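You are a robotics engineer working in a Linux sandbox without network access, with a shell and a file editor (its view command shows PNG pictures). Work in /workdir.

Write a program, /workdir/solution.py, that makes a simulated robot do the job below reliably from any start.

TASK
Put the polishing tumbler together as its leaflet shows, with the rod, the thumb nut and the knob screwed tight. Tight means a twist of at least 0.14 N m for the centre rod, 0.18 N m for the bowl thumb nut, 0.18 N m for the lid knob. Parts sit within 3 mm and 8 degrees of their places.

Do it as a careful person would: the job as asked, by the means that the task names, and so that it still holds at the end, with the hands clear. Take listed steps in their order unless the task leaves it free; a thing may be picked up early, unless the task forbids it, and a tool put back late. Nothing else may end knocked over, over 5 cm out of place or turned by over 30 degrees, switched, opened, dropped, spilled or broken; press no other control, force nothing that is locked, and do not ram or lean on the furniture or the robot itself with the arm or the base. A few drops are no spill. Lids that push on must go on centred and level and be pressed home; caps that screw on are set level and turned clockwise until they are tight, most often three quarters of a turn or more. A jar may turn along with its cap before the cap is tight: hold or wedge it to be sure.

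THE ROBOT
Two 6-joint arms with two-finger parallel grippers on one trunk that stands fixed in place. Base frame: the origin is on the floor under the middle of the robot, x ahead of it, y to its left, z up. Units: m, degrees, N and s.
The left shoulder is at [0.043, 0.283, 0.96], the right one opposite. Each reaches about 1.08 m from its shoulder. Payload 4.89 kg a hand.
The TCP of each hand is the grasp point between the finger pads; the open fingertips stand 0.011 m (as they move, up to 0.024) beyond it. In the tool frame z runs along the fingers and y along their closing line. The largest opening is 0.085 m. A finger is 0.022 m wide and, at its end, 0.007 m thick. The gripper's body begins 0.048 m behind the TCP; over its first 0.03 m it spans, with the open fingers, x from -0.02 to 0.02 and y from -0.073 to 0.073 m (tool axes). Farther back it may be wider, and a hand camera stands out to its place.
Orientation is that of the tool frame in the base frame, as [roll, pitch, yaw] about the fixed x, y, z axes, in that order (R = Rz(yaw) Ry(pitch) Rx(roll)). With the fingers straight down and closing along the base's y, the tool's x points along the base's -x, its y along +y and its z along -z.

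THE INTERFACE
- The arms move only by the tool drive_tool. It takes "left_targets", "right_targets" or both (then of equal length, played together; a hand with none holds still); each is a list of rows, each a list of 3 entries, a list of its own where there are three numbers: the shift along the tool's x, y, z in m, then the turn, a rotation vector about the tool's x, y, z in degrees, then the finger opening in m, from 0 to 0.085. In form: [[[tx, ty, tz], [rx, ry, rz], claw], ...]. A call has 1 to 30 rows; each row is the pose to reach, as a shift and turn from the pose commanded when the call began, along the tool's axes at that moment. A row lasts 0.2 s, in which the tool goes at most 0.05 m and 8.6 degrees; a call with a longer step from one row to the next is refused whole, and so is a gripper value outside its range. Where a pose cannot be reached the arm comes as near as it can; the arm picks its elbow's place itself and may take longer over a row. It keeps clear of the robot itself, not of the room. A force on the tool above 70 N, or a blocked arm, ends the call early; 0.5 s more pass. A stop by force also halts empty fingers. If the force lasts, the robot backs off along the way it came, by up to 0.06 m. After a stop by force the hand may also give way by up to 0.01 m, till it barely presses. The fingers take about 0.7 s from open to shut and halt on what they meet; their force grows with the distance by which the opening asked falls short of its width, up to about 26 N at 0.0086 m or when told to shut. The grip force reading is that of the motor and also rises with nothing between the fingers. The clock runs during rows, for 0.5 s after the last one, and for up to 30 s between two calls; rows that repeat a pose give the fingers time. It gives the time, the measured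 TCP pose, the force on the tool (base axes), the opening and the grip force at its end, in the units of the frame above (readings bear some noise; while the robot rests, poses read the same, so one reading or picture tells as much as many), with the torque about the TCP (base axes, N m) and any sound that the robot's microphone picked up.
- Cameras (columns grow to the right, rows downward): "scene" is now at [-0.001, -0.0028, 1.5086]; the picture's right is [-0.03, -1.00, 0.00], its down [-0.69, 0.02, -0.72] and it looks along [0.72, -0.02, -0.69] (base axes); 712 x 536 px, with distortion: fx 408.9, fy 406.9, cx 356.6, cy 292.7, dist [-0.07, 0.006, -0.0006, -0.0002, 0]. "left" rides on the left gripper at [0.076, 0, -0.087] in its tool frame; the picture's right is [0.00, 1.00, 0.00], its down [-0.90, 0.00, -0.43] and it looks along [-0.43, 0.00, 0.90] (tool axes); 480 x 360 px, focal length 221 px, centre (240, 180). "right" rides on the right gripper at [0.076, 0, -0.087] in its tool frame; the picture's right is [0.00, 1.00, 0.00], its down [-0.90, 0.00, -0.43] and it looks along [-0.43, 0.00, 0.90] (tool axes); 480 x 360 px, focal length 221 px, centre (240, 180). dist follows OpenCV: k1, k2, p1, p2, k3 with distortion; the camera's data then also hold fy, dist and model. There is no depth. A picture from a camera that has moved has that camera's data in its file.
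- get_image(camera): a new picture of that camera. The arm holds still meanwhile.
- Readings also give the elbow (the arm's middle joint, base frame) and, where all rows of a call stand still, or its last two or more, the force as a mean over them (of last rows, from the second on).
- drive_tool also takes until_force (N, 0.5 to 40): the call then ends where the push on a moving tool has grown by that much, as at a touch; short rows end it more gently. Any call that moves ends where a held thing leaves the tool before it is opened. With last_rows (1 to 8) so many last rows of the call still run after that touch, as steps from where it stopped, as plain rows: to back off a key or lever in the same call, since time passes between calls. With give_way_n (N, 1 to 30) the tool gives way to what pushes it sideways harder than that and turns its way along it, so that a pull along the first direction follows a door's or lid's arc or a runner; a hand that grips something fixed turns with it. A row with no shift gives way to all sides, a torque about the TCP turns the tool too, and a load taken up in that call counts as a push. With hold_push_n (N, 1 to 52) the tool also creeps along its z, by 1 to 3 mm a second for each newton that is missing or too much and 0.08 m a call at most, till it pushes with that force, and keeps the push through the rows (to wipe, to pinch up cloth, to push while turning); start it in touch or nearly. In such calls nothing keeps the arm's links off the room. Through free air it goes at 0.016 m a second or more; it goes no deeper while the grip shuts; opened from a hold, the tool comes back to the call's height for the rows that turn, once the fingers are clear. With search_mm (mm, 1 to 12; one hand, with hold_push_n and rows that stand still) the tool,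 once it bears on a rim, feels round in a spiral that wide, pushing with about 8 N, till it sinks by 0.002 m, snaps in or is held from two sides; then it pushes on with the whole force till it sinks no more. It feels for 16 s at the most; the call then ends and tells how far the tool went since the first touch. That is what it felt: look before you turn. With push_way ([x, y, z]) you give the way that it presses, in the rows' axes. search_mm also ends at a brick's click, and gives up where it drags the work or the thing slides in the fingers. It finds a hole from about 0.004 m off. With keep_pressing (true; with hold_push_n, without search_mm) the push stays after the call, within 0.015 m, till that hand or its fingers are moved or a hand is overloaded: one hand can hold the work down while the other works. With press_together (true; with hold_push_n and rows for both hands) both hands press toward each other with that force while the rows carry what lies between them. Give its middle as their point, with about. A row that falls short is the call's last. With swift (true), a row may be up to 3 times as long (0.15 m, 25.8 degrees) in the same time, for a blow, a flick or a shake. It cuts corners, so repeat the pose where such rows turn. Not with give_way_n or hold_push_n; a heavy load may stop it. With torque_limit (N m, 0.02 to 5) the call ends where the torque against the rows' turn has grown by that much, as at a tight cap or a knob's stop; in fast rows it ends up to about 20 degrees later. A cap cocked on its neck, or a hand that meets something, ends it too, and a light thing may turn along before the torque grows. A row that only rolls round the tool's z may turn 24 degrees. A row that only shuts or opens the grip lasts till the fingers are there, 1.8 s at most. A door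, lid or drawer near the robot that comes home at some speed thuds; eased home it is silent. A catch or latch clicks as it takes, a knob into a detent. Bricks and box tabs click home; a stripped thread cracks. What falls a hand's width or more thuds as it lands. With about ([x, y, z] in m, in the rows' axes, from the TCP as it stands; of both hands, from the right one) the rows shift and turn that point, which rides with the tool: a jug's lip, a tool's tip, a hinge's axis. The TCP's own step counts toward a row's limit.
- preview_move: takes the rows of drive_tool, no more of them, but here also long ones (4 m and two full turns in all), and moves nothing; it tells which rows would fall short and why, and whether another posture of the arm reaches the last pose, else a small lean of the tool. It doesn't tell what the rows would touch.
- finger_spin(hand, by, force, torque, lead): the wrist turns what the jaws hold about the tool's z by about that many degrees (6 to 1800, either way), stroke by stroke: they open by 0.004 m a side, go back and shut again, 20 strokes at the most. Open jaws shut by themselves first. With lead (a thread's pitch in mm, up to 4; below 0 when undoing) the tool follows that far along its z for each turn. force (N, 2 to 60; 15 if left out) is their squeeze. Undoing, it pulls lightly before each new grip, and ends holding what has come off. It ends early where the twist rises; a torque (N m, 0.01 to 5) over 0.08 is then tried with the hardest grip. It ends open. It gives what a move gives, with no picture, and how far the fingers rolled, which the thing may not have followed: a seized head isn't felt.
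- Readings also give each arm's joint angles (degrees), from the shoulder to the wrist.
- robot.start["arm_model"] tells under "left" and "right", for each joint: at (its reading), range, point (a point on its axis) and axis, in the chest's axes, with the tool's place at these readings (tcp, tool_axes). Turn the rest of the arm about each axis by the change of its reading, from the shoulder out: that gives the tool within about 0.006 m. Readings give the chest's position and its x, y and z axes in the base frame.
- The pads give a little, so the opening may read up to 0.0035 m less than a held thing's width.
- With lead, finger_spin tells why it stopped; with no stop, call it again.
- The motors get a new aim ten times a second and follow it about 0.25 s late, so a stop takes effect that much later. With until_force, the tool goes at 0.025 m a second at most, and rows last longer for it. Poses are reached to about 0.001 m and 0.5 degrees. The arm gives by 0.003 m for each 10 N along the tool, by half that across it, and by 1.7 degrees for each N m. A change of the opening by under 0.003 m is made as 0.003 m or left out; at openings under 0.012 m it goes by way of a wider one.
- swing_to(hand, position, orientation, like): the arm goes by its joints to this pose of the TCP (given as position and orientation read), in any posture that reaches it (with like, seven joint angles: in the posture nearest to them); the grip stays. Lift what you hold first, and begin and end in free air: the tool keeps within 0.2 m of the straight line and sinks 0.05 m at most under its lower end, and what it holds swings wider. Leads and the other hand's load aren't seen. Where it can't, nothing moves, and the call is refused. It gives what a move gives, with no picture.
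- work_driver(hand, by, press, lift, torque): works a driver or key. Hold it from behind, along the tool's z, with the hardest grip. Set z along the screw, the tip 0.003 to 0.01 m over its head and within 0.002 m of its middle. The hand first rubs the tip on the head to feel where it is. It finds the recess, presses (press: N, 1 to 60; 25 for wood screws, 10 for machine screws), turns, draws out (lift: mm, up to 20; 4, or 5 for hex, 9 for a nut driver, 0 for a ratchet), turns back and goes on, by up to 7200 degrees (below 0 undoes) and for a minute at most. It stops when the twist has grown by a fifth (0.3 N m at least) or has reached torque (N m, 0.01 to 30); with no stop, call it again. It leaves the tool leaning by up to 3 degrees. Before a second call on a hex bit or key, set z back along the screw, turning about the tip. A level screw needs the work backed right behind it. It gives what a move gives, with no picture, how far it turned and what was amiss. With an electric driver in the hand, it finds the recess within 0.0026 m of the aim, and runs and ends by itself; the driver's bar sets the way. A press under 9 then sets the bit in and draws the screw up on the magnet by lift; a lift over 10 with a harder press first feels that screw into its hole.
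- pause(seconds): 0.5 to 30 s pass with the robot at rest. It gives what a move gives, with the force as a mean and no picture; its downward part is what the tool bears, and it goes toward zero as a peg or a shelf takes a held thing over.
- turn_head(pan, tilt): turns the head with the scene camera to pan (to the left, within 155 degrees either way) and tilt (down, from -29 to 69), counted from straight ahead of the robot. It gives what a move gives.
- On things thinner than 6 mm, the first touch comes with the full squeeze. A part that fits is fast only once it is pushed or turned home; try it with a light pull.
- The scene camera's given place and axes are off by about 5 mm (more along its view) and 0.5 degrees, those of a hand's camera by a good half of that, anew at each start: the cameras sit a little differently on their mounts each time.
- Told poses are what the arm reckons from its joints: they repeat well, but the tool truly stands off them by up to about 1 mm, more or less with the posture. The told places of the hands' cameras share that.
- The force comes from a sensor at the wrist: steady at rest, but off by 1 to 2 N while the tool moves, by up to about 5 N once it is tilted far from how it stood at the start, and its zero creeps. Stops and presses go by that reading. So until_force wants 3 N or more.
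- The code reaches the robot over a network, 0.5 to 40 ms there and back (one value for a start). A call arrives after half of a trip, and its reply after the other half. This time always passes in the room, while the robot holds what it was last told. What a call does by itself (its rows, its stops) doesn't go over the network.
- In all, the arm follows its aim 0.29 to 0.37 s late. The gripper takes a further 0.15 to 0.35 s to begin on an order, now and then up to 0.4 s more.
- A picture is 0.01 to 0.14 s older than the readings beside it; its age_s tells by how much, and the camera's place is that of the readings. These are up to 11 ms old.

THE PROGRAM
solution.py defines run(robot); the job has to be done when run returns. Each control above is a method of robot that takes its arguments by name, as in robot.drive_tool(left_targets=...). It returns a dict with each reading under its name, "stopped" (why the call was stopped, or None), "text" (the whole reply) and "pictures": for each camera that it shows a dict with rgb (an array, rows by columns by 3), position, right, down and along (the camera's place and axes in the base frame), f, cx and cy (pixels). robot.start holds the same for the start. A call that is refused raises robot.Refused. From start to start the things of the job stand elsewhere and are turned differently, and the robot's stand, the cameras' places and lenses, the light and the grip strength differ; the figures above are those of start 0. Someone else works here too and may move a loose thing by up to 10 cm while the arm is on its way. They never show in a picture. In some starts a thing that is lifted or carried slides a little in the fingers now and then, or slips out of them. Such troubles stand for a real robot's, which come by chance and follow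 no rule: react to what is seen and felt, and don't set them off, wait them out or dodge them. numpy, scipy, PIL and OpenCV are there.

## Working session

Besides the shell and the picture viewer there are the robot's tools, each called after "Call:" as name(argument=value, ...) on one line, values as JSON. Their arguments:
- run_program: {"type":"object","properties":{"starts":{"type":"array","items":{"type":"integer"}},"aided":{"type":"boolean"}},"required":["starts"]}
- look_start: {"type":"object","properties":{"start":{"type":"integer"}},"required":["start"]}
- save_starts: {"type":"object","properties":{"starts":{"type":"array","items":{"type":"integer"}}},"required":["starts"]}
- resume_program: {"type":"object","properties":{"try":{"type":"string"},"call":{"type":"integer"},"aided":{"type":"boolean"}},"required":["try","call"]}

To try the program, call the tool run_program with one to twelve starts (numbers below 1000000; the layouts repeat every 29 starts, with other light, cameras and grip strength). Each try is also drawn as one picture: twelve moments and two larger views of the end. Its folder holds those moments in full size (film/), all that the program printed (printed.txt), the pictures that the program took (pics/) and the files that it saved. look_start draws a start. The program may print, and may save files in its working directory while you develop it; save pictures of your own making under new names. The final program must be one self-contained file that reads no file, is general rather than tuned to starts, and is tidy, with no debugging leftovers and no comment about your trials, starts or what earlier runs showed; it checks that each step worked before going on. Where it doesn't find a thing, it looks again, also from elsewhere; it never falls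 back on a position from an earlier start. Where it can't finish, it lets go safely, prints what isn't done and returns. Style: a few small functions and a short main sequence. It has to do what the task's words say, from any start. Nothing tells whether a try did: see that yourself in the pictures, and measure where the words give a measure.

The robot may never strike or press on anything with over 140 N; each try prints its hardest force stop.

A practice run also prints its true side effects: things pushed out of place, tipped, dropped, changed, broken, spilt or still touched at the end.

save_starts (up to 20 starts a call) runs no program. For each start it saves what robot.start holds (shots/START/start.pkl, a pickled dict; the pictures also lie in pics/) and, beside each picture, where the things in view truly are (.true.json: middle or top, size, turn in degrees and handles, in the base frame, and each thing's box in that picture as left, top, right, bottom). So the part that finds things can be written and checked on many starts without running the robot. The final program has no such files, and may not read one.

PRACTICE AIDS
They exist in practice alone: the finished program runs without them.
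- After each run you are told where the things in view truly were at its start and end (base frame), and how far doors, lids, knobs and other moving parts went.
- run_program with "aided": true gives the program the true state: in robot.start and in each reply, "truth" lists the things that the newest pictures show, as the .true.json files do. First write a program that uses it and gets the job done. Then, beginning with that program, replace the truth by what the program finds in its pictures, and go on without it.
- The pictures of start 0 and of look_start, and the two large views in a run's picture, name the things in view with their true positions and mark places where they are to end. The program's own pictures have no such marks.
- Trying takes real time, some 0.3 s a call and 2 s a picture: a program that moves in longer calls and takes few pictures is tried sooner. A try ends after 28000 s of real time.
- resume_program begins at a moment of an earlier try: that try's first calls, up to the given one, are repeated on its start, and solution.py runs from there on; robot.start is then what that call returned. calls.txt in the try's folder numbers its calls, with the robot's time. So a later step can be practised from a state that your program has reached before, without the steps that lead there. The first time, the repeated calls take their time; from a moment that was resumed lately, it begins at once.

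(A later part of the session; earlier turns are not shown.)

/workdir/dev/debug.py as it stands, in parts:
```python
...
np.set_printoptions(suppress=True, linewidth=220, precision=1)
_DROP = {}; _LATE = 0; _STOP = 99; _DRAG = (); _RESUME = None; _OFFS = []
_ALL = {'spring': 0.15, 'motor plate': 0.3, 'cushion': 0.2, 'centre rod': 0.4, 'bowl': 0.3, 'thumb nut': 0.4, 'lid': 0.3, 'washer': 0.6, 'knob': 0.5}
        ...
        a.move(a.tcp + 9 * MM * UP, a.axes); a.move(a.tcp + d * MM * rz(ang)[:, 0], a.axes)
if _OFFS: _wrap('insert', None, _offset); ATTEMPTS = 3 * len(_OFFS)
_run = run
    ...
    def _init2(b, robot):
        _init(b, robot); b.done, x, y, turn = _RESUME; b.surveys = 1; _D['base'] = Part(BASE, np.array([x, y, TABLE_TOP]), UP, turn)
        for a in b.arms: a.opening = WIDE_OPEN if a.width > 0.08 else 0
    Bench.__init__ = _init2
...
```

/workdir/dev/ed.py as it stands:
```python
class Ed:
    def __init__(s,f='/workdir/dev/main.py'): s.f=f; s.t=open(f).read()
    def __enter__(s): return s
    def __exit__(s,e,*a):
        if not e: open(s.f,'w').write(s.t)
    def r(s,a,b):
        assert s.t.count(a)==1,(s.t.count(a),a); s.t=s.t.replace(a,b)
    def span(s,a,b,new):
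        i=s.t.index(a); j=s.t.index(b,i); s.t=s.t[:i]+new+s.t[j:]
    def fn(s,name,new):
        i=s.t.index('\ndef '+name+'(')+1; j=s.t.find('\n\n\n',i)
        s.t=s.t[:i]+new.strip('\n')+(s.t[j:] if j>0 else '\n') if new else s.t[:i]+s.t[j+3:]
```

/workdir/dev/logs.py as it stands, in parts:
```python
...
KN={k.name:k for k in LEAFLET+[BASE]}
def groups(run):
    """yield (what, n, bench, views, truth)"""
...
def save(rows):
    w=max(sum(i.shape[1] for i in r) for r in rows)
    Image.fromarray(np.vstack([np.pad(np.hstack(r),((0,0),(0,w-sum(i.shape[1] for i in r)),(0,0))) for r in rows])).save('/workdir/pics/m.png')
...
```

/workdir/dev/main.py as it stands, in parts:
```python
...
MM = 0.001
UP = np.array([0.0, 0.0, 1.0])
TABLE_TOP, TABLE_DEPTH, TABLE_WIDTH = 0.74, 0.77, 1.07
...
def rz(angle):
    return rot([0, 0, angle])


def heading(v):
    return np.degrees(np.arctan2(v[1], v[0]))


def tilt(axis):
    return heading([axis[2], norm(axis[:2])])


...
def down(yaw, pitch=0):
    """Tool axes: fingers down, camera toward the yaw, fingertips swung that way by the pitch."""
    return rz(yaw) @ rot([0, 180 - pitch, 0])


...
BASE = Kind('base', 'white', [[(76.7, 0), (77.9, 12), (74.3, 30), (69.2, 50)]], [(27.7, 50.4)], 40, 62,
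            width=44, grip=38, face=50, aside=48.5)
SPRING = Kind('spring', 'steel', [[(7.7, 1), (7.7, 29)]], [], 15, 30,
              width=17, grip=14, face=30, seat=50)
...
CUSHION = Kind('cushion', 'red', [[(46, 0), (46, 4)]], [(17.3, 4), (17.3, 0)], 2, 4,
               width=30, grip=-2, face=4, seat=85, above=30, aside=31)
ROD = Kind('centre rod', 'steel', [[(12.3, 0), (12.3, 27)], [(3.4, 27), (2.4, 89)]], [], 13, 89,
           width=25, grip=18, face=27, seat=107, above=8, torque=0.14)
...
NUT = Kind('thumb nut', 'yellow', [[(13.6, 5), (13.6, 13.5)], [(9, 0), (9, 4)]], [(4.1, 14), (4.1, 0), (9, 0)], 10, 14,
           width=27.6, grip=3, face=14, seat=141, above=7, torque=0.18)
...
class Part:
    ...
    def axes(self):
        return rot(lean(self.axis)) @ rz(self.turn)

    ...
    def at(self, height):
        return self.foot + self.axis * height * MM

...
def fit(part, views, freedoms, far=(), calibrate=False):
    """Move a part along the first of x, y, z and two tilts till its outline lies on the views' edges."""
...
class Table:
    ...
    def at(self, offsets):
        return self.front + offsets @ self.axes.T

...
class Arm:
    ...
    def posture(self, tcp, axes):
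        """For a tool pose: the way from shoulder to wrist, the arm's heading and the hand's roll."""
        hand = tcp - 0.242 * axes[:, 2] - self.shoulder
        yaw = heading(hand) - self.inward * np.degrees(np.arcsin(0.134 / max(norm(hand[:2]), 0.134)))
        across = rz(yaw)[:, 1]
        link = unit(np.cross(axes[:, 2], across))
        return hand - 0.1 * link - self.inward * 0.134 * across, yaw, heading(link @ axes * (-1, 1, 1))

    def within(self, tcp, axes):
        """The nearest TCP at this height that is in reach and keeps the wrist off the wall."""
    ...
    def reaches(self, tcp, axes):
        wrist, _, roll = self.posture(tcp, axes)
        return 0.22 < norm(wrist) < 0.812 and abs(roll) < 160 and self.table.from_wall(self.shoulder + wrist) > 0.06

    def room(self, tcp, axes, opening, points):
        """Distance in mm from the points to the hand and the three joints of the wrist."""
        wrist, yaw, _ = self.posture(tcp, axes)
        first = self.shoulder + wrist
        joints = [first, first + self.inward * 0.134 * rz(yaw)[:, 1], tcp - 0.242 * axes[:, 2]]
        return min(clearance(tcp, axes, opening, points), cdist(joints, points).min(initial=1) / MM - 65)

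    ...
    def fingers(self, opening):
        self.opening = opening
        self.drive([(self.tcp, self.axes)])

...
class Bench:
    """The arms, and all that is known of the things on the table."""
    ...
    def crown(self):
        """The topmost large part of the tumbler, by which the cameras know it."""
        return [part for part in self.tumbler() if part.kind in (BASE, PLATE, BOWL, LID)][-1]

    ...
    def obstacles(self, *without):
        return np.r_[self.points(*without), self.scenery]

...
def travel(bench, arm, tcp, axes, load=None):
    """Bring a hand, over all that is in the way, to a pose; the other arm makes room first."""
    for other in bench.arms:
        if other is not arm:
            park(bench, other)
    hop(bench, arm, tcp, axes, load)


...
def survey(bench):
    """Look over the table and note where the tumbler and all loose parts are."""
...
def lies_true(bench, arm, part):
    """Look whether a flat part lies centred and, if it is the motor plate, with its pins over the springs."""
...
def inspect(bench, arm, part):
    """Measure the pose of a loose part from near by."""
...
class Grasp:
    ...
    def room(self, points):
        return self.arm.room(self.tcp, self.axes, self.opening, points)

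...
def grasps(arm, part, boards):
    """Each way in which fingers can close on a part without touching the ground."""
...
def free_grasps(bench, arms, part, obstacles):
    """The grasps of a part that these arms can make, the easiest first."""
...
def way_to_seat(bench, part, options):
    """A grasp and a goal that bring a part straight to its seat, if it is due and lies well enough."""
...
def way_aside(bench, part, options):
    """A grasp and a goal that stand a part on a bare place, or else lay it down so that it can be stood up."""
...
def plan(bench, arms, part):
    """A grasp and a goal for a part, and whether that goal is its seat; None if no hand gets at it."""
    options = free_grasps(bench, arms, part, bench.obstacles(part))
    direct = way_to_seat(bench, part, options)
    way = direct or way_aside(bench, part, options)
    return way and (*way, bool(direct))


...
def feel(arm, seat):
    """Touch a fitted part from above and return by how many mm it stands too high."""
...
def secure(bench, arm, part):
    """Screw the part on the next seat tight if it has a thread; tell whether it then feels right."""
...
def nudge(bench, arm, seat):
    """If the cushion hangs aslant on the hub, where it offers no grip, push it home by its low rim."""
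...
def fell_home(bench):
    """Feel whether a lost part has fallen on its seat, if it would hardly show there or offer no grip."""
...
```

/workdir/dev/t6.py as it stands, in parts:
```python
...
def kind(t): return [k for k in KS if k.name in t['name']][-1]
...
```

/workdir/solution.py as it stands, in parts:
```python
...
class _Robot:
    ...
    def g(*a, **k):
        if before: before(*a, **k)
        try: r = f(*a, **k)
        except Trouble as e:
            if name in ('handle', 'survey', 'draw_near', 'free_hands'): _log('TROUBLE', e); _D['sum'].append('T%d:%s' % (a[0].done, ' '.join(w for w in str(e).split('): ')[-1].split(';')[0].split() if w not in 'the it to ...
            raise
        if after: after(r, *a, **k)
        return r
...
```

```bash
cd /workdir; sed -i "s/a.opening = WIDE_OPEN if a.width > 0.08 else 0/a.opening = WIDE_OPEN if a.width > 0.08 else a.width * (robot.start[a.side + '_grasp_force'] < 5)/" dev/debug.py; sed 's/_RESUME = None/_RESUME = (5, 0.826, -0.082, 43)/; s/_STOP = 99/_STOP = 6/; s/_OFFS = \[\]/_OFFS = [40, 28, 11]/; s/ang = _D\[.rng.\].uniform(0, 360)/ang = 200/' dev/debug.py | cat dev/main.py - > solution.py
```

```text
(no output)
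```

Call:
resume_program(try="044_start810017", call=169, aided=true)

```text
start 810017: the program ran to its end; ended at 1288 s after 396 calls; force stops 0; side effects: none; picture: runs/054_start810017/film.png
truly, at the start (base frame, m): tumbler base middle [0.826, -0.082, 0.771], turned -92.0 degrees; coil spring middle [0.857, 0.031, 0.748], turned 179.0 degrees; coil spring middle [0.645, 0.09, 0.763], turned -115.0 degrees; coil spring middle [0.784, 0.073, 0.763], turned -2.0 degrees; coil spring middle [0.736, 0.095, 0.763], turned -47.0 degrees; motor plate middle [0.876, 0.222, 0.792], turned -91.0 degrees; rubber cushion middle [0.706, 0.223, 0.762], turned -91.0 degrees; tumbler bowl middle [0.875, -0.289, 0.783], turned -91.0 degrees; tumbler lid middle [0.662, -0.286, 0.76], turned 20.0 degrees; lid washer middle [0.654, -0.431, 0.758], turned -91.0 degrees; centre rod middle [1.005, -0.451, 0.753], turned -125.0 degrees; bowl thumb nut middle [0.861, -0.437, 0.755], turned -107.0 degrees; lid knob middle [0.734, -0.432, 0.757], turned -91.0 degrees; spring board middle [0.791, 0.182, 0.752], turned -91.0 degrees; bowl board middle [0.785, -0.338, 0.754], turned -91.0 degrees
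truly, at the end (base frame, m): tumbler base middle [0.826, -0.082, 0.771], turned -92.0 degrees; coil spring middle [0.789, -0.118, 0.805], turned -134.0 degrees; coil spring middle [0.791, -0.044, 0.805], turned 19.0 degrees; coil spring middle [0.865, -0.046, 0.805], turned -34.0 degrees; motor plate middle [0.827, -0.082, 0.814], turned -92.0 degrees; rubber cushion middle [0.841, -0.005, 0.782], turned -30.0 degrees; tumbler bowl middle [0.875, -0.289, 0.783], turned -91.0 degrees; tumbler lid middle [0.662, -0.286, 0.76], turned 20.0 degrees; lid washer middle [0.654, -0.431, 0.758], turned -91.0 degrees; centre rod middle [1.005, -0.451, 0.753], turned -125.0 degrees; bowl thumb nut middle [0.861, -0.437, 0.755], turned -107.0 degrees; lid knob middle [0.734, -0.432, 0.757], turned -91.0 degrees
                                                                                                                                                                                                                                                                                                                                                                                                                                                                                                                                                                                                                                                                                                                                                                                                                                                                                                                                                                                                                                                                                                                                                                                                                                                                                                                                                                                                                                                                                                                                                                                                                                               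                                                                                                                                                                                                                                                                                                                                                                                                                                                                                                                                                                                                                                                                                                                      
SUM t=1288 real=923 c-3 O40 c-3 T5:not its seat c-3 T5:no hand gets at c-3 T5:not where was c-3 T5:no hand gets at c-3 T5:no hand gets at c-3 T5:not where was c-3 T5:not where was c-3 T5:not where was c-3 T5:not where was
```

```bash
cd /workdir; grep -v "survey \(base\|bowl\|lid\|washer\|thumb\|knob\|centre\)" runs/054_start810017/printed.txt | grep -v "^cushion\|w 77\|lowered\|inserted\|gauge" | cut -c1-180 | sed -n '8,70p'; sed 's/_RESUME = None/_RESUME = (5, 0.838, -0.023, 39)/; s/_STOP = 99/_STOP = 6/; s/_OFFS = \[\]/_OFFS = [62, 18, 10]/; s/ang = _D\[.rng.\].uniform(0, 360)/ang = 25/' dev/debug.py | cat dev/main.py - > solution.py
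```

```text
[ 454 #49] OFFSET 40 200
[ 472 #57]   FELT cushion -3.2
[ 472 #58]   seat cushion at [826.5 -82.5  85. ] tilt 0 hd 0 turn 43.0 sc 0.00 | ERR [-14.5 -77.5  45. ] tilt 77 turn 15
[ 472 #58] TROUBLE the cushion is not on its seat
[ 501 #78]   survey cushion at [863.  -42.8  16. ] tilt 0 hd 0 turn 0.0 sc 0.56
[ 531 #89]   FELT cushion -3.3
[ 531 #90]   seat cushion at [826.6 -82.4  85. ] tilt 0 hd 0 turn 43.0 sc 0.00 | ERR [-14.4 -77.4  45. ] tilt 77 turn 15
[ 548 #98] inspect right cushion at [841.7  -7.7  44.9] tilt 77 hd 89 turn 0.0 sc 0.61 | ERR [ 0.8 -0.8  3.3] tilt 77 turn 15
[ 563 #104] inspect right cushion at [841.5  -7.7  44.9] tilt 77 hd 89 turn 0.0 sc 0.83 | ERR [ 0.5 -0.7  3.3] tilt 77 turn 15
[ 563 #104] TROUBLE no hand gets at the cushion
[ 593 #122]   survey cushion at [854.9 -36.9   8. ] tilt 0 hd 0 turn 0.0 sc 0.47
[ 593 #122]   survey cushion at [822.  -18.5  99.6] tilt 77 hd 88 turn 0.0 sc 0.43
[ 650 #133]   FELT cushion -3.3
[ 650 #134]   seat cushion at [826.6 -82.4  85. ] tilt 0 hd 0 turn 43.0 sc 0.00 | ERR [-14.4 -77.4  45. ] tilt 77 turn 15
[ 667 #142] TROUBLE the cushion is not where it was
[ 695 #160]   survey cushion at [856.3 -37.9  24.4] tilt 32 hd 134 turn 0.0 sc 0.56
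[ 731 #171]   FELT cushion -3.2
[ 731 #172]   seat cushion at [826.5 -82.3  85. ] tilt 0 hd 0 turn 43.0 sc 0.00 | ERR [-14.5 -77.3  45. ] tilt 77 turn 15
[ 749 #180] inspect right cushion at [841.6  -7.8  44.8] tilt 77 hd 89 turn 0.0 sc 0.76 | ERR [ 0.6 -0.8  3.3] tilt 77 turn 15
[ 764 #186] inspect right cushion at [841.4  -7.8  44.9] tilt 77 hd 89 turn 0.0 sc 0.86 | ERR [ 0.4 -0.8  3.3] tilt 77 turn 15
[ 764 #186] TROUBLE no hand gets at the cushion
[ 791 #204]   survey cushion at [863.1 -40.7  23.7] tilt 31 hd 171 turn 0.0 sc 0.58
[ 828 #215]   FELT cushion -3.2
[ 828 #216]   seat cushion at [826.5 -82.3  85. ] tilt 0 hd 0 turn 43.0 sc 0.00 | ERR [-14.5 -77.3  45. ] tilt 77 turn 15
[ 848 #224] inspect right cushion at [841.8  -7.9  44.9] tilt 77 hd 89 turn 0.0 sc 0.62 | ERR [ 0.8 -0.9  3.3] tilt 77 turn 15
[ 864 #230] inspect right cushion at [841.5  -7.6  44.9] tilt 78 hd 88 turn 0.0 sc 0.90 | ERR [ 0.6 -0.6  3.3] tilt 77 turn 15
[ 864 #230] TROUBLE no hand gets at the cushion
[ 893 #248]   survey cushion at [854.8 -38.7   8. ] tilt 0 hd 0 turn 0.0 sc 0.49
[ 893 #248]   survey cushion at [844.2 -18.7 104.7] tilt 78 hd 88 turn 0.0 sc 0.40
[ 951 #259]   FELT cushion -3.2
[ 951 #260]   seat cushion at [826.5 -82.3  85. ] tilt 0 hd 0 turn 43.0 sc 0.00 | ERR [-14.5 -77.3  45. ] tilt 77 turn 15
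[ 968 #268] TROUBLE the cushion is not where it was
[ 996 #286]   survey cushion at [861.9 -41.5  13.8] tilt 0 hd 0 turn 0.0 sc 0.40
[ 996 #286]   survey cushion at [811.  -15.3  95.5] tilt 78 hd 88 turn 0.0 sc 0.43
[1052 #297]   FELT cushion -3.1
[1052 #298]   seat cushion at [826.6 -82.3  85. ] tilt 0 hd 0 turn 43.0 sc 0.00 | ERR [-14.4 -77.3  45. ] tilt 77 turn 15
[1068 #306] inspect right cushion at [841.6  -7.8  45. ] tilt 78 hd 89 turn 0.0 sc 0.64 | ERR [ 0.7 -0.9  3.4] tilt 77 turn 15
[1084 #312] inspect right cushion at [841.   -8.1  44.9] tilt 77 hd 89 turn 0.0 sc 0.96 | ERR [ 0.  -1.1  3.3] tilt 77 turn 15
[1098 #318] TROUBLE the cushion is not where it was
[1126 #336]   survey cushion at [856.4 -39.4  23.1] tilt 30 hd 138 turn 0.0 sc 0.46
[1126 #336]   survey cushion at [840.8  -6.4  89.8] tilt 76 hd -98 turn 0.0 sc 0.36
[1183 #347]   FELT cushion -3.2
[1183 #348]   seat cushion at [826.4 -82.3  85. ] tilt 0 hd 0 turn 43.0 sc 0.00 | ERR [-14.6 -77.3  45. ] tilt 77 turn 15
[1204 #356] TROUBLE the cushion is not where it was
[1232 #374]   survey cushion at [853.5  -6.6  45.1] tilt 79 hd -98 turn 0.0 sc 0.54
[1266 #385]   FELT cushion -3.1
[1266 #386]   seat cushion at [826.6 -82.4  85. ] tilt 0 hd 0 turn 43.0 sc 0.00 | ERR [-14.4 -77.4  45. ] tilt 77 turn 15
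[1282 #394] TROUBLE the cushion is not where it was
Stopped: the cushion could not be fitted. Not done: cushion, centre rod, bowl, thumb nut, lid, washer, knob
                                                                                                                                                                                    
SUM t=1288 real=923 c-3 O40 c-3 T5:not its seat c-3 T5:no hand gets at c-3 T5:not where was c-3 T5:no hand gets at c-3 T5:no hand gets at c-3 T5:not where was c-3 T5:not where was 
```

Call:
resume_program(try="044_start810024", call=274, aided=true)

```text
start 810024: the program ran to its end; ended at 1530 s after 394 calls; force stops 0; side effects: none; picture: runs/055_start810024/film.png
truly, at the start (base frame, m): tumbler base middle [0.846, -0.02, 0.771], turned -96.0 degrees; coil spring middle [0.81, 0.108, 0.748], turned 179.0 degrees; coil spring middle [0.653, 0.141, 0.763], turned 155.0 degrees; coil spring middle [0.84, 0.105, 0.748], turned -1.0 degrees; coil spring middle [0.766, 0.096, 0.755], turned -142.0 degrees; motor plate middle [0.881, 0.293, 0.792], turned -91.0 degrees; rubber cushion middle [0.711, 0.295, 0.762], turned -91.0 degrees; tumbler bowl middle [0.872, -0.214, 0.783], turned -3.0 degrees; tumbler lid middle [0.689, -0.241, 0.76], turned -92.0 degrees; lid washer middle [0.645, -0.385, 0.758], turned -92.0 degrees; centre rod middle [1.056, -0.373, 0.749], turned -146.0 degrees; bowl thumb nut middle [0.811, -0.368, 0.755], turned -70.0 degrees; lid knob middle [0.748, -0.392, 0.757], turned -41.0 degrees; bowl board middle [0.778, -0.294, 0.754], turned -92.0 degrees; spring board middle [0.795, 0.254, 0.752], turned -91.0 degrees
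truly, at the end (base frame, m): tumbler base middle [0.838, -0.023, 0.771], turned -96.0 degrees; coil spring middle [0.798, -0.056, 0.805], turned 169.0 degrees; coil spring middle [0.805, 0.017, 0.805], turned 164.0 degrees; motor plate middle [0.838, -0.023, 0.814], turned -96.0 degrees; rubber cushion middle [0.911, -0.06, 0.781], turned -144.0 degrees; tumbler bowl middle [0.68, -0.085, 0.775], turned -32.0 degrees; tumbler lid middle [0.688, -0.243, 0.76], turned -92.0 degrees; lid washer middle [0.645, -0.385, 0.758], turned -92.0 degrees; centre rod middle [1.056, -0.373, 0.749], turned -146.0 degrees; bowl thumb nut middle [0.811, -0.368, 0.755], turned -70.0 degrees; lid knob middle [0.748, -0.392, 0.757], turned -41.0 degrees
                                                                                                                                                                                                                                                                                                                                                                                                                                                                                                                                                                                                                                                                                                                                                                                                                                                                                                                                                                                                                                                                                                                                                                                                                                                                                                                                                                                                                                                                                                                                                                                                                                                                                                                  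                                                                                                                                                                                                                                                                                                                                                                                                                                                                                                                                                                                                                                                                                       
SUM t=1530 real=939 c7 c-3 c-4 T5:held thing left  c-4 O62 c-4 T5:not its seat c-4 T5:not where was c-4 T5:not where was c-4 T5:no hand gets at c-3 T5:not where was c-3 T5:not where was
```

```bash
cd /workdir; grep -v "survey \(base\|bowl\|lid\|washer\|thumb\|knob\|centre\)" runs/055_start810024/printed.txt | grep -v "^cushion\|w 77\|lowered\|inserted\|gauge" | cut -c1-180 | sed -n '1,90p'
```

```text
[ 618 #20]   survey cushion at [ 845.3 -210.5   13.3] tilt 0 hd 0 turn 0.0 sc 0.31
[ 618 #20]   survey cushion at [815.3 -41.6 108. ] tilt 29 hd -140 turn 0.0 sc 0.73
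[ 674 #31]   FELT cushion 6.5
[ 674 #32]   seat cushion at [837.9 -22.3  85. ] tilt 0 hd 0 turn 39.0 sc 0.00 | ERR [ 24.9  32.7 -26. ] tilt 39 turn 61
[ 682 #36]       r drive_tool ['until_force'] [837.8 -22.2  99.2] F [0.6, -0.1, 1.0] w 76.9 stopped in row 22 (right hand): touch
[ 683 #37]       r drive_tool ['until_force'] [837.8 -22.2  99.2] F [0.8, -0.2, 1.1] w 76.9 stopped in row 4 (right hand): touch
[ 683 #37]   FELT cushion -3.5
[ 683 #38]   seat cushion at [837.9 -22.3  85. ] tilt 0 hd 0 turn 39.0 sc 0.00 | ERR [ 89.9 126.7  75. ] tilt 167 turn 44
[ 711 #58]   survey cushion at [ 747.  -150.8    8. ] tilt 0 hd 0 turn 0.0 sc 0.65
[ 742 #69]   FELT cushion -3.6
[ 742 #70]   seat cushion at [838.  -22.5  85. ] tilt 0 hd 0 turn 39.0 sc 0.00 | ERR [ 90.  126.5  75. ] tilt 167 turn 44
[ 760 #79] inspect right cushion at [ 747.8 -149.5   10.4] tilt 13 hd 66 turn 0.0 sc 0.97 | ERR [-0.  -0.   0.3] tilt 167 turn 44
[ 760 #79]   pick tool tilt 13 roll -50 width 30 open 42 bite 6.0 cost 53
[ 772 #83]   gripped w 28.5 [ 721.5 -132.2   31.6]
[ 774 #84]       r drive_tool [] [ 721.8 -132.4  172.3] F [1.1, -0.2, -0.2] w 0.0 heard: thud | stopped in row 6 (right hand): the held thing left the tool
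[ 774 #84] TROUBLE stopped in row 6 (right hand): the held thing left the tool; the commanded pose is now the measured one
[ 804 #104]   survey cushion at [ 741.8 -212.8   12.3] tilt 0 hd 0 turn 0.0 sc 0.75
[ 834 #115]   FELT cushion -3.7
[ 834 #116]   seat cushion at [838.  -22.4  85. ] tilt 0 hd 0 turn 39.0 sc 0.00 | ERR [ 95.  189.6  64. ] tilt 164 turn 76
[ 852 #125] inspect right cushion at [ 742.4 -212.3   20.2] tilt 15 hd 33 turn 0.0 sc 0.98 | ERR [-0.1 -0.  -0.8] tilt 164 turn 76
[ 852 #125]   pick tool tilt 15 roll 4 width 30 open 42 bite 6.0 cost 79
[ 863 #129]   gripped w 30.1 [ 749.7 -239.8   45.5]
[ 869 #133]   in hand cushion at [838.2 -22.9 130.3] tilt 0 hd -103 turn 8.1 sc 0.98 | ERR [-0.8  2.1 -0.7] tilt 177 turn 85 tool tilt 0 yaw 12 w 30.1
[ 871 #134] OFFSET 62 25
[ 888 #141]       r drive_tool ['until_force'] [838.2 -21.9  98.8] F [1.1, -1.3, 1.3] w 78.1 stopped in row 17 (right hand): touch
[ 889 #142]       r drive_tool ['until_force'] [838.2 -22.3  98.7] F [1.2, -0.8, 1.5] w 78.1 stopped in row 3 (right hand): touch
[ 889 #142]   FELT cushion -4.0
[ 889 #143]   seat cushion at [838.  -22.4  85. ] tilt 0 hd 0 turn 39.0 sc 0.00 | ERR [-73.   37.6  46. ] tilt 108 turn 81
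[ 889 #143] TROUBLE the cushion is not on its seat
[ 917 #163]   survey cushion at [894.1 -56.3  16.9] tilt 0 hd 0 turn 0.0 sc 0.39
[ 917 #163]   survey cushion at [899.  -63.9  68.2] tilt 72 hd -17 turn 0.0 sc 0.33
[ 973 #174]   FELT cushion -3.8
[ 973 #175]   seat cushion at [837.9 -22.4  85. ] tilt 0 hd 0 turn 39.0 sc 0.00 | ERR [-73.1  37.6  46. ] tilt 108 turn 81
[ 990 #183] TROUBLE the cushion is not where it was
[1017 #201]   survey cushion at [ 846.6 -211.6   11.4] tilt 0 hd 0 turn 0.0 sc 0.40
[1017 #201]   survey cushion at [ 881.8 -103.3  106.5] tilt 81 hd -9 turn 0.0 sc 0.33
[1076 #214]   FELT cushion -3.6
[1076 #215]   seat cushion at [838.  -22.5  85. ] tilt 0 hd 0 turn 39.0 sc 0.00 | ERR [-73.   37.5  46. ] tilt 108 turn 81
[1097 #225] inspect right bowl at [ 872.4 -214.1    8. ] tilt 0 hd 0 turn 0.0 sc 0.91 | ERR [ 0.4 -0.1  0. ] tilt 0 turn 42
[1097 #225]   pick tool tilt 0 roll -40 width 44 open 56 bite 12.0 cost 63
[1109 #229]   gripped w 43.7 [ 872.2 -214.3   69. ]
[1116 #233]   in hand bowl at [680.  -84.1  19.3] tilt 0 hd -75 turn 60.1 sc 0.91 | ERR [0.  0.8 0.3] tilt 0 turn 13 tool tilt 0 yaw 15 w 43.7
[1119 #234]       r drive_tool ['until_force'] [680.2 -84.4  60.8] F [0.6, 0.1, 0.9] w 43.7 stopped in row 12 (right hand): touch
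[1120 #235]       r drive_tool ['until_force'] [679.8 -85.   61. ] F [0.8, 0.5, 0.6] w 43.7 stopped in row 3 (right hand): touch
[1142 #247] TROUBLE the cushion is not where it was
[1171 #265]   survey cushion at [913.  -51.7  43.9] tilt 73 hd -17 turn 0.0 sc 0.53
[1226 #276]   FELT cushion -3.6
[1226 #277]   seat cushion at [838.  -22.4  85. ] tilt 0 hd 0 turn 39.0 sc 0.00 | ERR [-73.   37.6  46. ] tilt 108 turn 81
[1242 #285] inspect right cushion at [908.9 -59.1  43.7] tilt 72 hd -17 turn 0.0 sc 0.86 | ERR [-0.3  0.3  3.3] tilt 108 turn 81
[1258 #291] inspect right cushion at [908.8 -59.   43.7] tilt 72 hd -17 turn 0.0 sc 0.87 | ERR [-0.3  0.4  3.3] tilt 108 turn 81
[1258 #291] TROUBLE no hand gets at the cushion
[1287 #309]   survey cushion at [886.5 -50.6  26.6] tilt 35 hd -52 turn 0.0 sc 0.42
[1287 #309]   survey cushion at [860.1 -89.3  95.6] tilt 55 hd -41 turn 0.0 sc 0.32
[1343 #320]   FELT cushion -3.4
[1343 #321]   seat cushion at [837.8 -22.4  85. ] tilt 0 hd 0 turn 39.0 sc 0.00 | ERR [-73.2  37.6  46. ] tilt 108 turn 81
[1361 #329] inspect right cushion at [909.3 -59.1  43.8] tilt 72 hd -17 turn 0.0 sc 0.85 | ERR [0.1 0.3 3.4] tilt 108 turn 81
[1376 #335] inspect right cushion at [909.  -59.1  43.7] tilt 72 hd -17 turn 0.0 sc 0.91 | ERR [-0.2  0.4  3.3] tilt 108 turn 81
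[1392 #341] TROUBLE the cushion is not where it was
[1420 #359]   survey cushion at [ 667.  -360.6   44.5] tilt 75 hd 140 turn 0.0 sc 0.35
[1420 #359]   survey cushion at [907.5 -59.1  43.5] tilt 71 hd -17 turn 0.0 sc 0.36
[1477 #370]   FELT cushion -3.5
[1477 #371]   seat cushion at [837.9 -22.4  85. ] tilt 0 hd 0 turn 39.0 sc 0.00 | ERR [-73.1  37.6  46. ] tilt 108 turn 81
[1493 #379] inspect right cushion at [909.  -59.2  43.7] tilt 72 hd -17 turn 0.0 sc 0.92 | ERR [-0.1  0.3  3.4] tilt 108 turn 81
[1508 #385] inspect right cushion at [908.8 -59.3  43.7] tilt 72 hd -17 turn 0.0 sc 0.87 | ERR [-0.4  0.2  3.4] tilt 108 turn 81
[1525 #392] TROUBLE the cushion is not where it was
Stopped: the cushion could not be fitted. Not done: cushion, centre rod, bowl, thumb nut, lid, washer, knob
                                                                                                                                                                                    
SUM t=1530 real=939 c7 c-3 c-4 T5:held thing left  c-4 O62 c-4 T5:not its seat c-4 T5:not where was c-4 T5:not where was c-4 T5:no hand gets at c-3 T5:not where was c-3 T5:not wher
```

```bash
cd /workdir/dev; cat > t65.py <<'E'
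from logs import *
run=sys.argv[1]; n=int(sys.argv[2])
for what,name,k,load,T in groups(run):
    if what=='survey' and k<n and k>n-45:
        b,V=load(); main.survey_views=lambda b:V; b.surveys=2; survey(b)
    if name=='cushion' and k>=n:
        b,V=load(); p=b.loose[int(what.split()[1])]; main.close_views=lambda *a:V
        inspect(b,V[0].arm,p); b.turner=b.gauged_by=V[0].arm
        save([[v.picture['rgb'] for v in V]])
        for a in b.arms: a.robot=None
        pickle.dump(dict(b.__dict__,loose=[(q.kind.name,q.foot,q.axis,q.turn) for q in b.loose],base=(b.base.foot,b.base.turn)),open(f'bench_{run}.pkl','wb'))
        O=b.obstacles(p)
        for a in b.arms:
            G=list(grasps(a,p,b.boards)); print(a.side,len(G))
            rows=[(a.reaches(g.tcp,g.axes),g.room(O),g.bite*1000,tilt(-g.axes[:,2]),a.posture(g.tcp,g.axes)[2],norm(a.posture(g.tcp,g.axes)[0])*1000) for g in G]
            print(np.array(sorted(rows,reverse=True)[:5]))
            F=free_grasps(b,[a],p,O); print(len(F), bool(way_to_seat(b,p,F)), bool(way_aside(b,p,F)))
        break
E
OMP_NUM_THREADS=1 python t65.py 055_start810024 291; OMP_NUM_THREADS=1 python t65.py 054_start810017 104
```

```text
left 0
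[]
0 False False
right 0
[]
0 False False
left 0
[]
0 False False
right 0
[]
0 False False
```

View /workdir/pics/m.png

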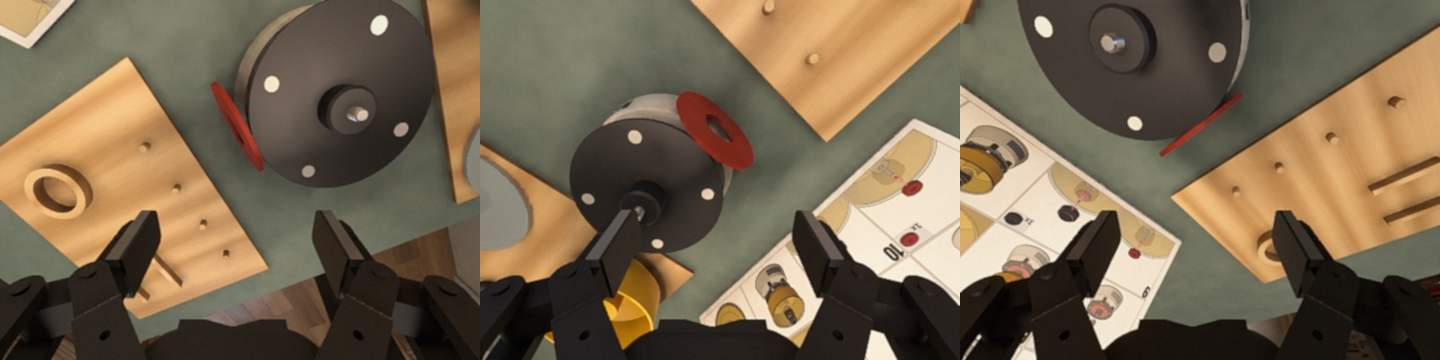

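```bash
cd /workdir/dev; cat > e60.py <<'E'
from ed import Ed
with Ed('main.py') as e:
    e.r("upward = UP if kind is ROD or part.axis[2] < 0.5 else part.axis", "upward = UP if toppled and (kind is ROD or part.axis[2] < 0.5) else part.axis")
E
python e60.py; OMP_NUM_THREADS=1 python t65.py 055_start810024 291; OMP_NUM_THREADS=1 python t65.py 054_start810017 104
cat > t66.py <<'E'
# leaning cushions round the tumbler: is there a plan?
from logs import *
for run in ('054_start810017','055_start810024'):
    D=pickle.load(open(f'bench_{run}.pkl','rb')); b=Bench.__new__(Bench); b.__dict__=D
    b.base=Part(BASE,D['base'][0],UP,D['base'][1]); b.loose=[Part(KN[n],f,a,t) for n,f,a,t in D['loose']]
    p=[q for q in b.loose if q.kind is CUSHION]; b.loose=[q for q in b.loose if q not in p[1:]]; p=p[0]
    for th in (25,35,45,55,65,72,78,84):
        t=np.radians(th); out=[]
        if th>60: bottom=66+min(85,92*np.sin(t))/np.tan(t)
        elif th>33: bottom=69.2+50/np.tan(t)
        else: bottom=72+92*np.cos(t)
        for hd in range(-180,180,30):
            u=rz(hd)[:,0]; p.foot=b.base.foot+((bottom-46*np.cos(t))*u+46*np.sin(t)*UP)*MM; p.axis=u*np.sin(t)+UP*np.cos(t)
            w=plan(b,b.arms,p); out.append('%s%s%3.0f'%(w[0].arm.side[0],'F' if w[0].width<0.01 else 'D' if w[2] else 'A',w[0].cost) if w else '  -  ')
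        print(th,' '.join(out),flush=True)
E
OMP_NUM_THREADS=1 python t66.py
```

```text
left 116
[[   0.    11.6    5.2   43.4  -17.9 1093. ]
 [   0.    11.6    5.2   42.6  -13.2 1088.7]
 [   0.    11.5    5.2   42.2   -8.5 1084.9]
 [   0.    11.4    5.2   42.    -3.8 1081.6]
 [   0.    11.3    5.2   42.2    0.9 1078.9]]
0 False False
right 116
[[  0.   11.6   5.2  43.4   5.5 953.7]
 [  0.   11.6   5.2  42.6  10.2 958.1]
 [  0.   11.5   5.2  42.2  14.8 963.3]
 [  0.   11.4   5.2  42.   19.3 969.1]
 [  0.   11.3   5.2  42.2  23.8 975.6]]
0 False False
left 60
[[   1.     9.7    3.3   54.  -106.8  807.3]
 [   1.     8.9    5.2   52.3 -105.7  797.6]
 [   1.     8.8    5.2   50.9 -104.4  788. ]
 [   1.     8.8    5.2   49.7 -103.1  778.2]
 [   1.     8.7    5.2   48.7 -101.8  768.3]]
56 True True
right 60
[[   0.     9.7    3.3   54.   -69.9 1003.1]
 [   0.     8.9    5.2   52.3  -67.   991.4]
 [   0.     8.8    5.2   50.9  -64.   980.8]
 [   0.     8.8    5.2   49.7  -61.   970. ]
 [   0.     8.7    5.2   48.7  -57.9  959.1]]
0 False False
25 rD 67 rD 67 rD 67 rD114 rD134 rD117   -   lD125 lD 88 rD 79 rD 70 rD 67
35 rD 85 rD 85 rD 86 rD115 rD111 rD110   -     -   lD106 lD107 rD 88 rD 85
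45 rD108 rD108 rD110 rD107 rD102 rD172   -     -   lD129 lD131 rD111 rD109
55 rD143 rD144 rD131 rD120 rD116   -     -     -   lD152 rD116 rD146 rD144
65 rD126 rD126 rD127 rD195   -     -     -     -   lD147 lD148 rD156 rD127
72 rD142 rD142 rD142 rD280   -     -     -     -   lD163 lD164 rD145 rD142
78 rD160 rD160 rD161   -     -     -     -     -   lD189 lD183 rD163 rD161
84 rD189 rD191 rD201   -     -     -     -     -   lD214 lD214 rD192 rD190
25   -   rD129 rD 86 rD 70 rD 68 rD 96   -   lD116 lD 88 lD 89 rD 70 rD 68
35   -   rD166 rD105 rD 88 rD 85 rD102   -   lD152 lD106 lD107 rD 87 rD 85
45   -   lD192 rD124 rD112 rD109   -     -     -   lD129 lD131 rD111 rD109
55   -     -   rD120 rD146 rD131   -     -     -   lD152 lD166 rD146 rD144
65   -   lD204 rD139 rD156 rD127   -     -     -   lD147 lD149 rD129 rD154
72   -     -   rD152 rD145 rD142   -     -     -   lD163 lD165 rD144 rD142
78   -     -   rD183 rD164 rD161   -     -     -   lD190 lD184 rD163 rD161
84   -     -   rD279 rD192 rD194   -     -     -   lD219 lD212 rD193 rD189
```

```bash
cd /workdir/dev; cat > e61.py <<'E'
from ed import Ed
with Ed('main.py') as e:
    e.fn('fell_home', '''def fell_home(bench):
    """Check whether a lost part has fallen on its seat, if it would hardly show there or offer no grip."""
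    arm, seat = bench.turner, bench.seat(bench.done)
    if seat.kind is CUSHION:
        nudge(bench, arm, seat)
        return lies_true(bench, arm, seat)
    if bench.surveys == 1 or seat.kind not in (SPRING, ROD, NUT):
        return False
    axes = down(heading(seat.foot - arm.shoulder))
    travel(bench, arm, arm.within(np.r_[seat.foot[:2], seat.at(seat.kind.height + 50)[2]], axes), axes)
    if not -2.5 < feel(arm, seat) < seat.kind.above + 2.5:
        return False
    arm.fingers((seat.kind.width + 12) * MM)
    return secure(bench, arm, seat)
''')
E
python e61.py; cat > t67.py <<'E'
from logs import *
for run in ('048_start810017','049_start810024','050_start810017','051_start810017','052_start810017','053_start810017','055_start810024'):
    out=[]
    for what,name,k,load,T in groups(run):
        if what in ('gauge','true'):
            b,V=load(); V=V[:3]
            c=fit(b.crown(),V,2,calibrate=not V[0].arm.mount.any()); b.base.foot=np.r_[c.foot[:2],TABLE_TOP]
            s=b.seat(5); f=fit(s,V,2); t=[t for t in T if 'cushion' in t['name']]
            d=(np.array(t[-1]['centre'])-s.middle)*1000 if t else np.full(3,999)
            if norm(d[:2])<70: out.append('off %.0f/%.0f: %.2f %.1f (pl %.2f)'%(norm(d[:2]),d[2],f.score,norm(f.foot-s.foot)*1000,c.score))
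    print(run,' | '.join(out),flush=True)
E
OMP_NUM_THREADS=1 python t67.py; cd ..; sed 's/_RESUME = None/_RESUME = (5, 0.826, -0.082, 43)/; s/_STOP = 99/_STOP = 6/; s/_OFFS = \[\]/_OFFS = [28, 17, 11]/; s/ang = _D\[.rng.\].uniform(0, 360)/ang = _D["rng"].uniform(100, 260)/; s/ATTEMPTS = 3 \* len(_OFFS)/ATTEMPTS = 14/' dev/debug.py | cat dev/main.py - > solution.py; sed -n 224,231p runs/054_start810017/calls.txt
```

```text
048_start810017 off 1/0: 0.71 0.7 (pl 0.42)
049_start810024 off 60/0: 0.34 1.7 (pl 0.86) | off 60/0: 0.29 1.9 (pl 0.87) | off 1/0: 0.77 1.4 (pl 0.96)
050_start810017 off 55/4: 0.24 1.3 (pl 0.77) | off 59/0: 0.19 2.7 (pl 0.77) | off 60/0: 0.23 1.5 (pl 0.81) | off 60/0: 0.19 1.5 (pl 0.80) | off 60/0: 0.20 2.2 (pl 0.77) | off 60/0: 0.19 1.0 (pl 0.78) | off 19/24: 0.21 12.9 (pl 0.90) | off 7/17: 0.28 4.0 (pl 0.92)
051_start810017 off 6/17: 0.33 3.4 (pl 0.96) | off 4/16: 0.33 1.6 (pl 0.96) | off 4/16: 0.29 2.0 (pl 0.94) | off 1/0: 0.72 1.7 (pl 0.93)
052_start810017 off 7/17: 0.25 5.7 (pl 0.94) | off 10/17: 0.30 7.8 (pl 0.93) | off 11/17: 0.23 10.4 (pl 0.91) | off 11/17: 0.27 8.7 (pl 0.90)
053_start810017 off 3/16: 0.29 2.6 (pl 0.95) | off 2/0: 0.74 1.4 (pl 0.94)
055_start810024 off 29/20: 0.28 9.6 (pl 0.75)
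224 459.6 s drive_tool
225 466.2 s drive_tool
226 470.5 s drive_tool
227 471.8 s drive_tool
228 471.8 s get_image
229 473.1 s drive_tool
230 477.0 s drive_tool
231 479.6 s drive_tool
```

Call:
resume_program(try="054_start810017", call=229, aided=true)

```text
start 810017: the program ran to its end; ended at 808 s after 143 calls; force stops 0; side effects: none; picture: runs/056_start810017/film.png
truly, at the start (base frame, m): tumbler base middle [0.826, -0.082, 0.771], turned -92.0 degrees; coil spring middle [0.857, 0.031, 0.748], turned 179.0 degrees; coil spring middle [0.645, 0.09, 0.763], turned -115.0 degrees; coil spring middle [0.784, 0.073, 0.763], turned -2.0 degrees; coil spring middle [0.736, 0.095, 0.763], turned -47.0 degrees; motor plate middle [0.876, 0.222, 0.792], turned -91.0 degrees; rubber cushion middle [0.706, 0.223, 0.762], turned -91.0 degrees; tumbler bowl middle [0.875, -0.289, 0.783], turned -91.0 degrees; tumbler lid middle [0.662, -0.286, 0.76], turned 20.0 degrees; lid washer middle [0.654, -0.431, 0.758], turned -91.0 degrees; centre rod middle [1.005, -0.451, 0.753], turned -125.0 degrees; bowl thumb nut middle [0.861, -0.437, 0.755], turned -107.0 degrees; lid knob middle [0.734, -0.432, 0.757], turned -91.0 degrees; spring board middle [0.791, 0.182, 0.752], turned -91.0 degrees; bowl board middle [0.785, -0.338, 0.754], turned -91.0 degrees
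truly, at the end (base frame, m): tumbler base middle [0.826, -0.082, 0.771], turned -92.0 degrees; coil spring middle [0.788, -0.117, 0.805], turned -134.0 degrees; coil spring middle [0.791, -0.043, 0.805], turned 19.0 degrees; coil spring middle [0.865, -0.046, 0.805], turned -34.0 degrees; motor plate middle [0.826, -0.081, 0.814], turned -92.0 degrees; rubber cushion middle [0.827, -0.082, 0.827], turned 178.0 degrees; tumbler bowl middle [0.875, -0.289, 0.783], turned -91.0 degrees; tumbler lid middle [0.662, -0.286, 0.76], turned 20.0 degrees; lid washer middle [0.654, -0.431, 0.758], turned -91.0 degrees; centre rod middle [1.005, -0.451, 0.753], turned -125.0 degrees; bowl thumb nut middle [0.861, -0.437, 0.755], turned -107.0 degrees; lid knob middle [0.734, -0.432, 0.757], turned -91.0 degrees
                                                                                                                                                                                                                                                                                                                                                                                                                                                                                                                                                                                                                                                                                                                                                                                                                                                                                                                                                                                                                                                                                                                                                                                                                                                                                                                                                                                                                                                                                                                                                                                                                                               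                                                                                                                                                                                                                                                                                                                                                                                                                                                                                                                                                                                                                                                                                                                                                                                                                                                                                               
SUM t=808 real=351 O28 c10 T5:no hand gets at O17 c1
```

```bash
cd /workdir; grep -v "survey \(base\|bowl\|lid\|washer\|thumb\|knob\|centre\)" runs/056_start810017/printed.txt | grep -v "^cushion\|w 7[678]\|lowered\|inserted\|gauge" | cut -c1-180 | sed -n '1,70p'
```

```text
[ 500 #19]   survey cushion at [853.6 -37.2  20.4] tilt 26 hd 101 turn 0.0 sc 0.63
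[ 533 #31]   lies true False cushion at [827.8 -82.6  85. ] tilt 0 hd 0 turn 43.0 sc 0.00 | ERR [-13.2 -77.6  45. ] tilt 77 turn 15
[ 549 #37] inspect right cushion at [841.6  -7.7  44.8] tilt 77 hd 89 turn 0.0 sc 0.78 | ERR [ 0.7 -0.7  3.3] tilt 77 turn 15
[ 584 #50] inspect left cushion at [841.1  -6.5  44.9] tilt 77 hd 88 turn 0.0 sc 0.94 | ERR [0.2 0.5 3.3] tilt 77 turn 15
[ 584 #50]   pick tool tilt 47 roll -97 width 30 open 42 bite 5.2 cost 159
[ 598 #54]   gripped w 25.2 [872.8  15.4  51.7]
[ 606 #58]   in hand cushion at [827.3 -81.2 131.5] tilt 0 hd 140 turn 56.5 sc 0.94 | ERR [-1.7  2.8  0.5] tilt 1 turn 34 tool tilt 30 yaw -34 w 25.2
[ 609 #59] OFFSET 28 173
[ 625 #67]   FELT cushion 10.5
[ 625 #68]   seat cushion at [826.5 -81.5  85. ] tilt 0 hd 0 turn 43.0 sc 0.00 | ERR [ 38.5   5.5 -24. ] tilt 35 turn 43
[ 646 #76] TROUBLE no hand gets at the cushion
[ 675 #95]   survey cushion at [ 643.3 -393.8   45.4] tilt 81 hd -172 turn 0.0 sc 0.30
[ 675 #95]   survey cushion at [791.5 -83.1 102.3] tilt 30 hd -174 turn 0.0 sc 0.79
[ 732 #107]   lies true False cushion at [822.  -82.9  85. ] tilt 0 hd 0 turn 43.0 sc 0.00 | ERR [ 32.    0.1 -16. ] tilt 29 turn 38
[ 749 #113] inspect right cushion at [791.6 -83.3 102.2] tilt 29 hd -173 turn 0.0 sc 0.93 | ERR [ 0.6 -0.4  0.9] tilt 29 turn 38
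[ 749 #113]   pick tool tilt 29 roll 11 width 30 open 42 bite 6.0 cost 80
[ 761 #117]   gripped w 30.9 [777.3 -53.7 121. ]
[ 766 #121]   in hand cushion at [826.6 -82.4 131. ] tilt 0 hd 165 turn 12.1 sc 0.93 | ERR [ 0.6 -2.4  1. ] tilt 3 turn 53 tool tilt 0 yaw 20 w 29.7
[ 768 #122] OFFSET 17 216
[ 785 #130]       r drive_tool ['until_force'] [827.1 -84.  107.9] F [0.3, -1.3, 1.1] w 71.1 stopped in row 1 (right hand): the held thing left the tool
[ 788 #132]   FELT cushion 0.9
[ 788 #133]   seat cushion at [826.6 -82.6  85. ] tilt 0 hd 0 turn 43.0 sc 0.00 | ERR [  0.6  -2.6 -12. ] tilt 17 turn 45
[ 804 #141]   lies true True cushion at [827.  -82.8  85.9] tilt 0 hd 0 turn 43.0 sc 0.93 | ERR [-0.  -0.8  0.9] tilt 0 turn 43
Stopped: debug stop. Not done: centre rod, bowl, thumb nut, lid, washer, knob
                                                                                                                                                                                    
SUM t=808 real=351 O28 c10 T5:no hand gets at O17 c1
```

```bash
cd /workdir; awk 'length>120{print FILENAME": "FNR}' dev/main.py; python -m pyflakes dev/main.py 2>/dev/null; diff dev/main_044.py dev/main.py; cp dev/main.py solution.py
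```

```text
781,787c781,787
< def lies_true(bench, arm, plate):
<     """Look whether the motor plate lies centred, with its pins over the springs."""
<     views = close_views(bench, arm, plate)
<     seen = fit(plate, views, 2)
<     shift, twist = seen.foot - plate.foot, (post_turn(seen, views) - plate.turn + 45) % 90 - 45
<     plate.foot, plate.turn = seen.foot, plate.turn + twist
<     return norm(shift) < 4 * MM and abs(twist) < 6
---
> def lies_true(bench, arm, part):
>     """Look whether a flat part lies centred and, if it is the motor plate, with its pins over the springs."""
>     views = close_views(bench, arm, part)
>     seen = fit(part, views, 2)
>     twist = (post_turn(seen, views) - part.turn + 45) % 90 - 45 if part.kind is PLATE else 0
>     shift, part.foot, part.turn, part.felt = seen.foot - part.foot, seen.foot, part.turn + twist, seen.score > 0.5
>     return part.felt and norm(shift) < 4 * MM and abs(twist) < 6
859c859
<     upward = UP if kind is ROD or part.axis[2] < 0.5 else part.axis
---
>     upward = UP if toppled and (kind is ROD or part.axis[2] < 0.5) else part.axis
1008c1008
<     for wanted in sorted(due, key=lambda part: -part.felt - part.score * (1 + 0.3 * part.upright)):
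---
>     for wanted in sorted(due, key=lambda part: (not part.felt, -part.score * (1 + 0.3 * part.upright))):
1028c1028
<         if (tcp - arm.tcp) @ axes[:, 2] > 0.6 * grasp.bite:
---
>         if (tcp - arm.tcp) @ axes[:, 2] > 0.7 * grasp.bite:
1165c1165,1178
<     return excess < 2.5 and (kind is not PLATE or lies_true(bench, arm, part))
---
>     return excess < 2.5 and (kind not in (PLATE, CUSHION) or lies_true(bench, arm, part))
> 
> 
> def nudge(bench, arm, seat):
>     """If the cushion hangs aslant on the hub, where it offers no grip, push it home by its low rim."""
>     for part in bench.loose:
>         if part.kind is CUSHION and not part.upright and norm((part.foot - seat.foot)[:2]) < 0.025:
>             yaw, low = heading(seat.foot - arm.shoulder), heading(part.axis)
>             arm.opening, axes = 0.02, down(yaw + (low - yaw + 90) % 180 - 90)
>             start, end = (tcp_for(seat.foot + radius * rz(low)[:, 0], axes, arm.opening, seat.at(1.5)[2])
>                           for radius in (0.08, 0.052))
>             travel(bench, arm, start, axes)
>             arm.creep(end, step=MM)
>             arm.move(start, axes)
1169c1182
<     """Feel whether a lost part has fallen on its seat, if it would hardly show there or offer no grip."""
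---
>     """Check whether a lost part has fallen on its seat, if it would hardly show there or offer no grip."""
1171c1184,1187
<     if bench.surveys == 1 or seat.kind not in (SPRING, CUSHION, ROD, NUT):
---
>     if seat.kind is CUSHION:
>         nudge(bench, arm, seat)
>         return lies_true(bench, arm, seat)
>     if bench.surveys == 1 or seat.kind not in (SPRING, ROD, NUT):
1177c1193
<     arm.fingers(max(arm.opening, (seat.kind.width + 12) * MM))
---
>     arm.fingers((seat.kind.width + 12) * MM)
```

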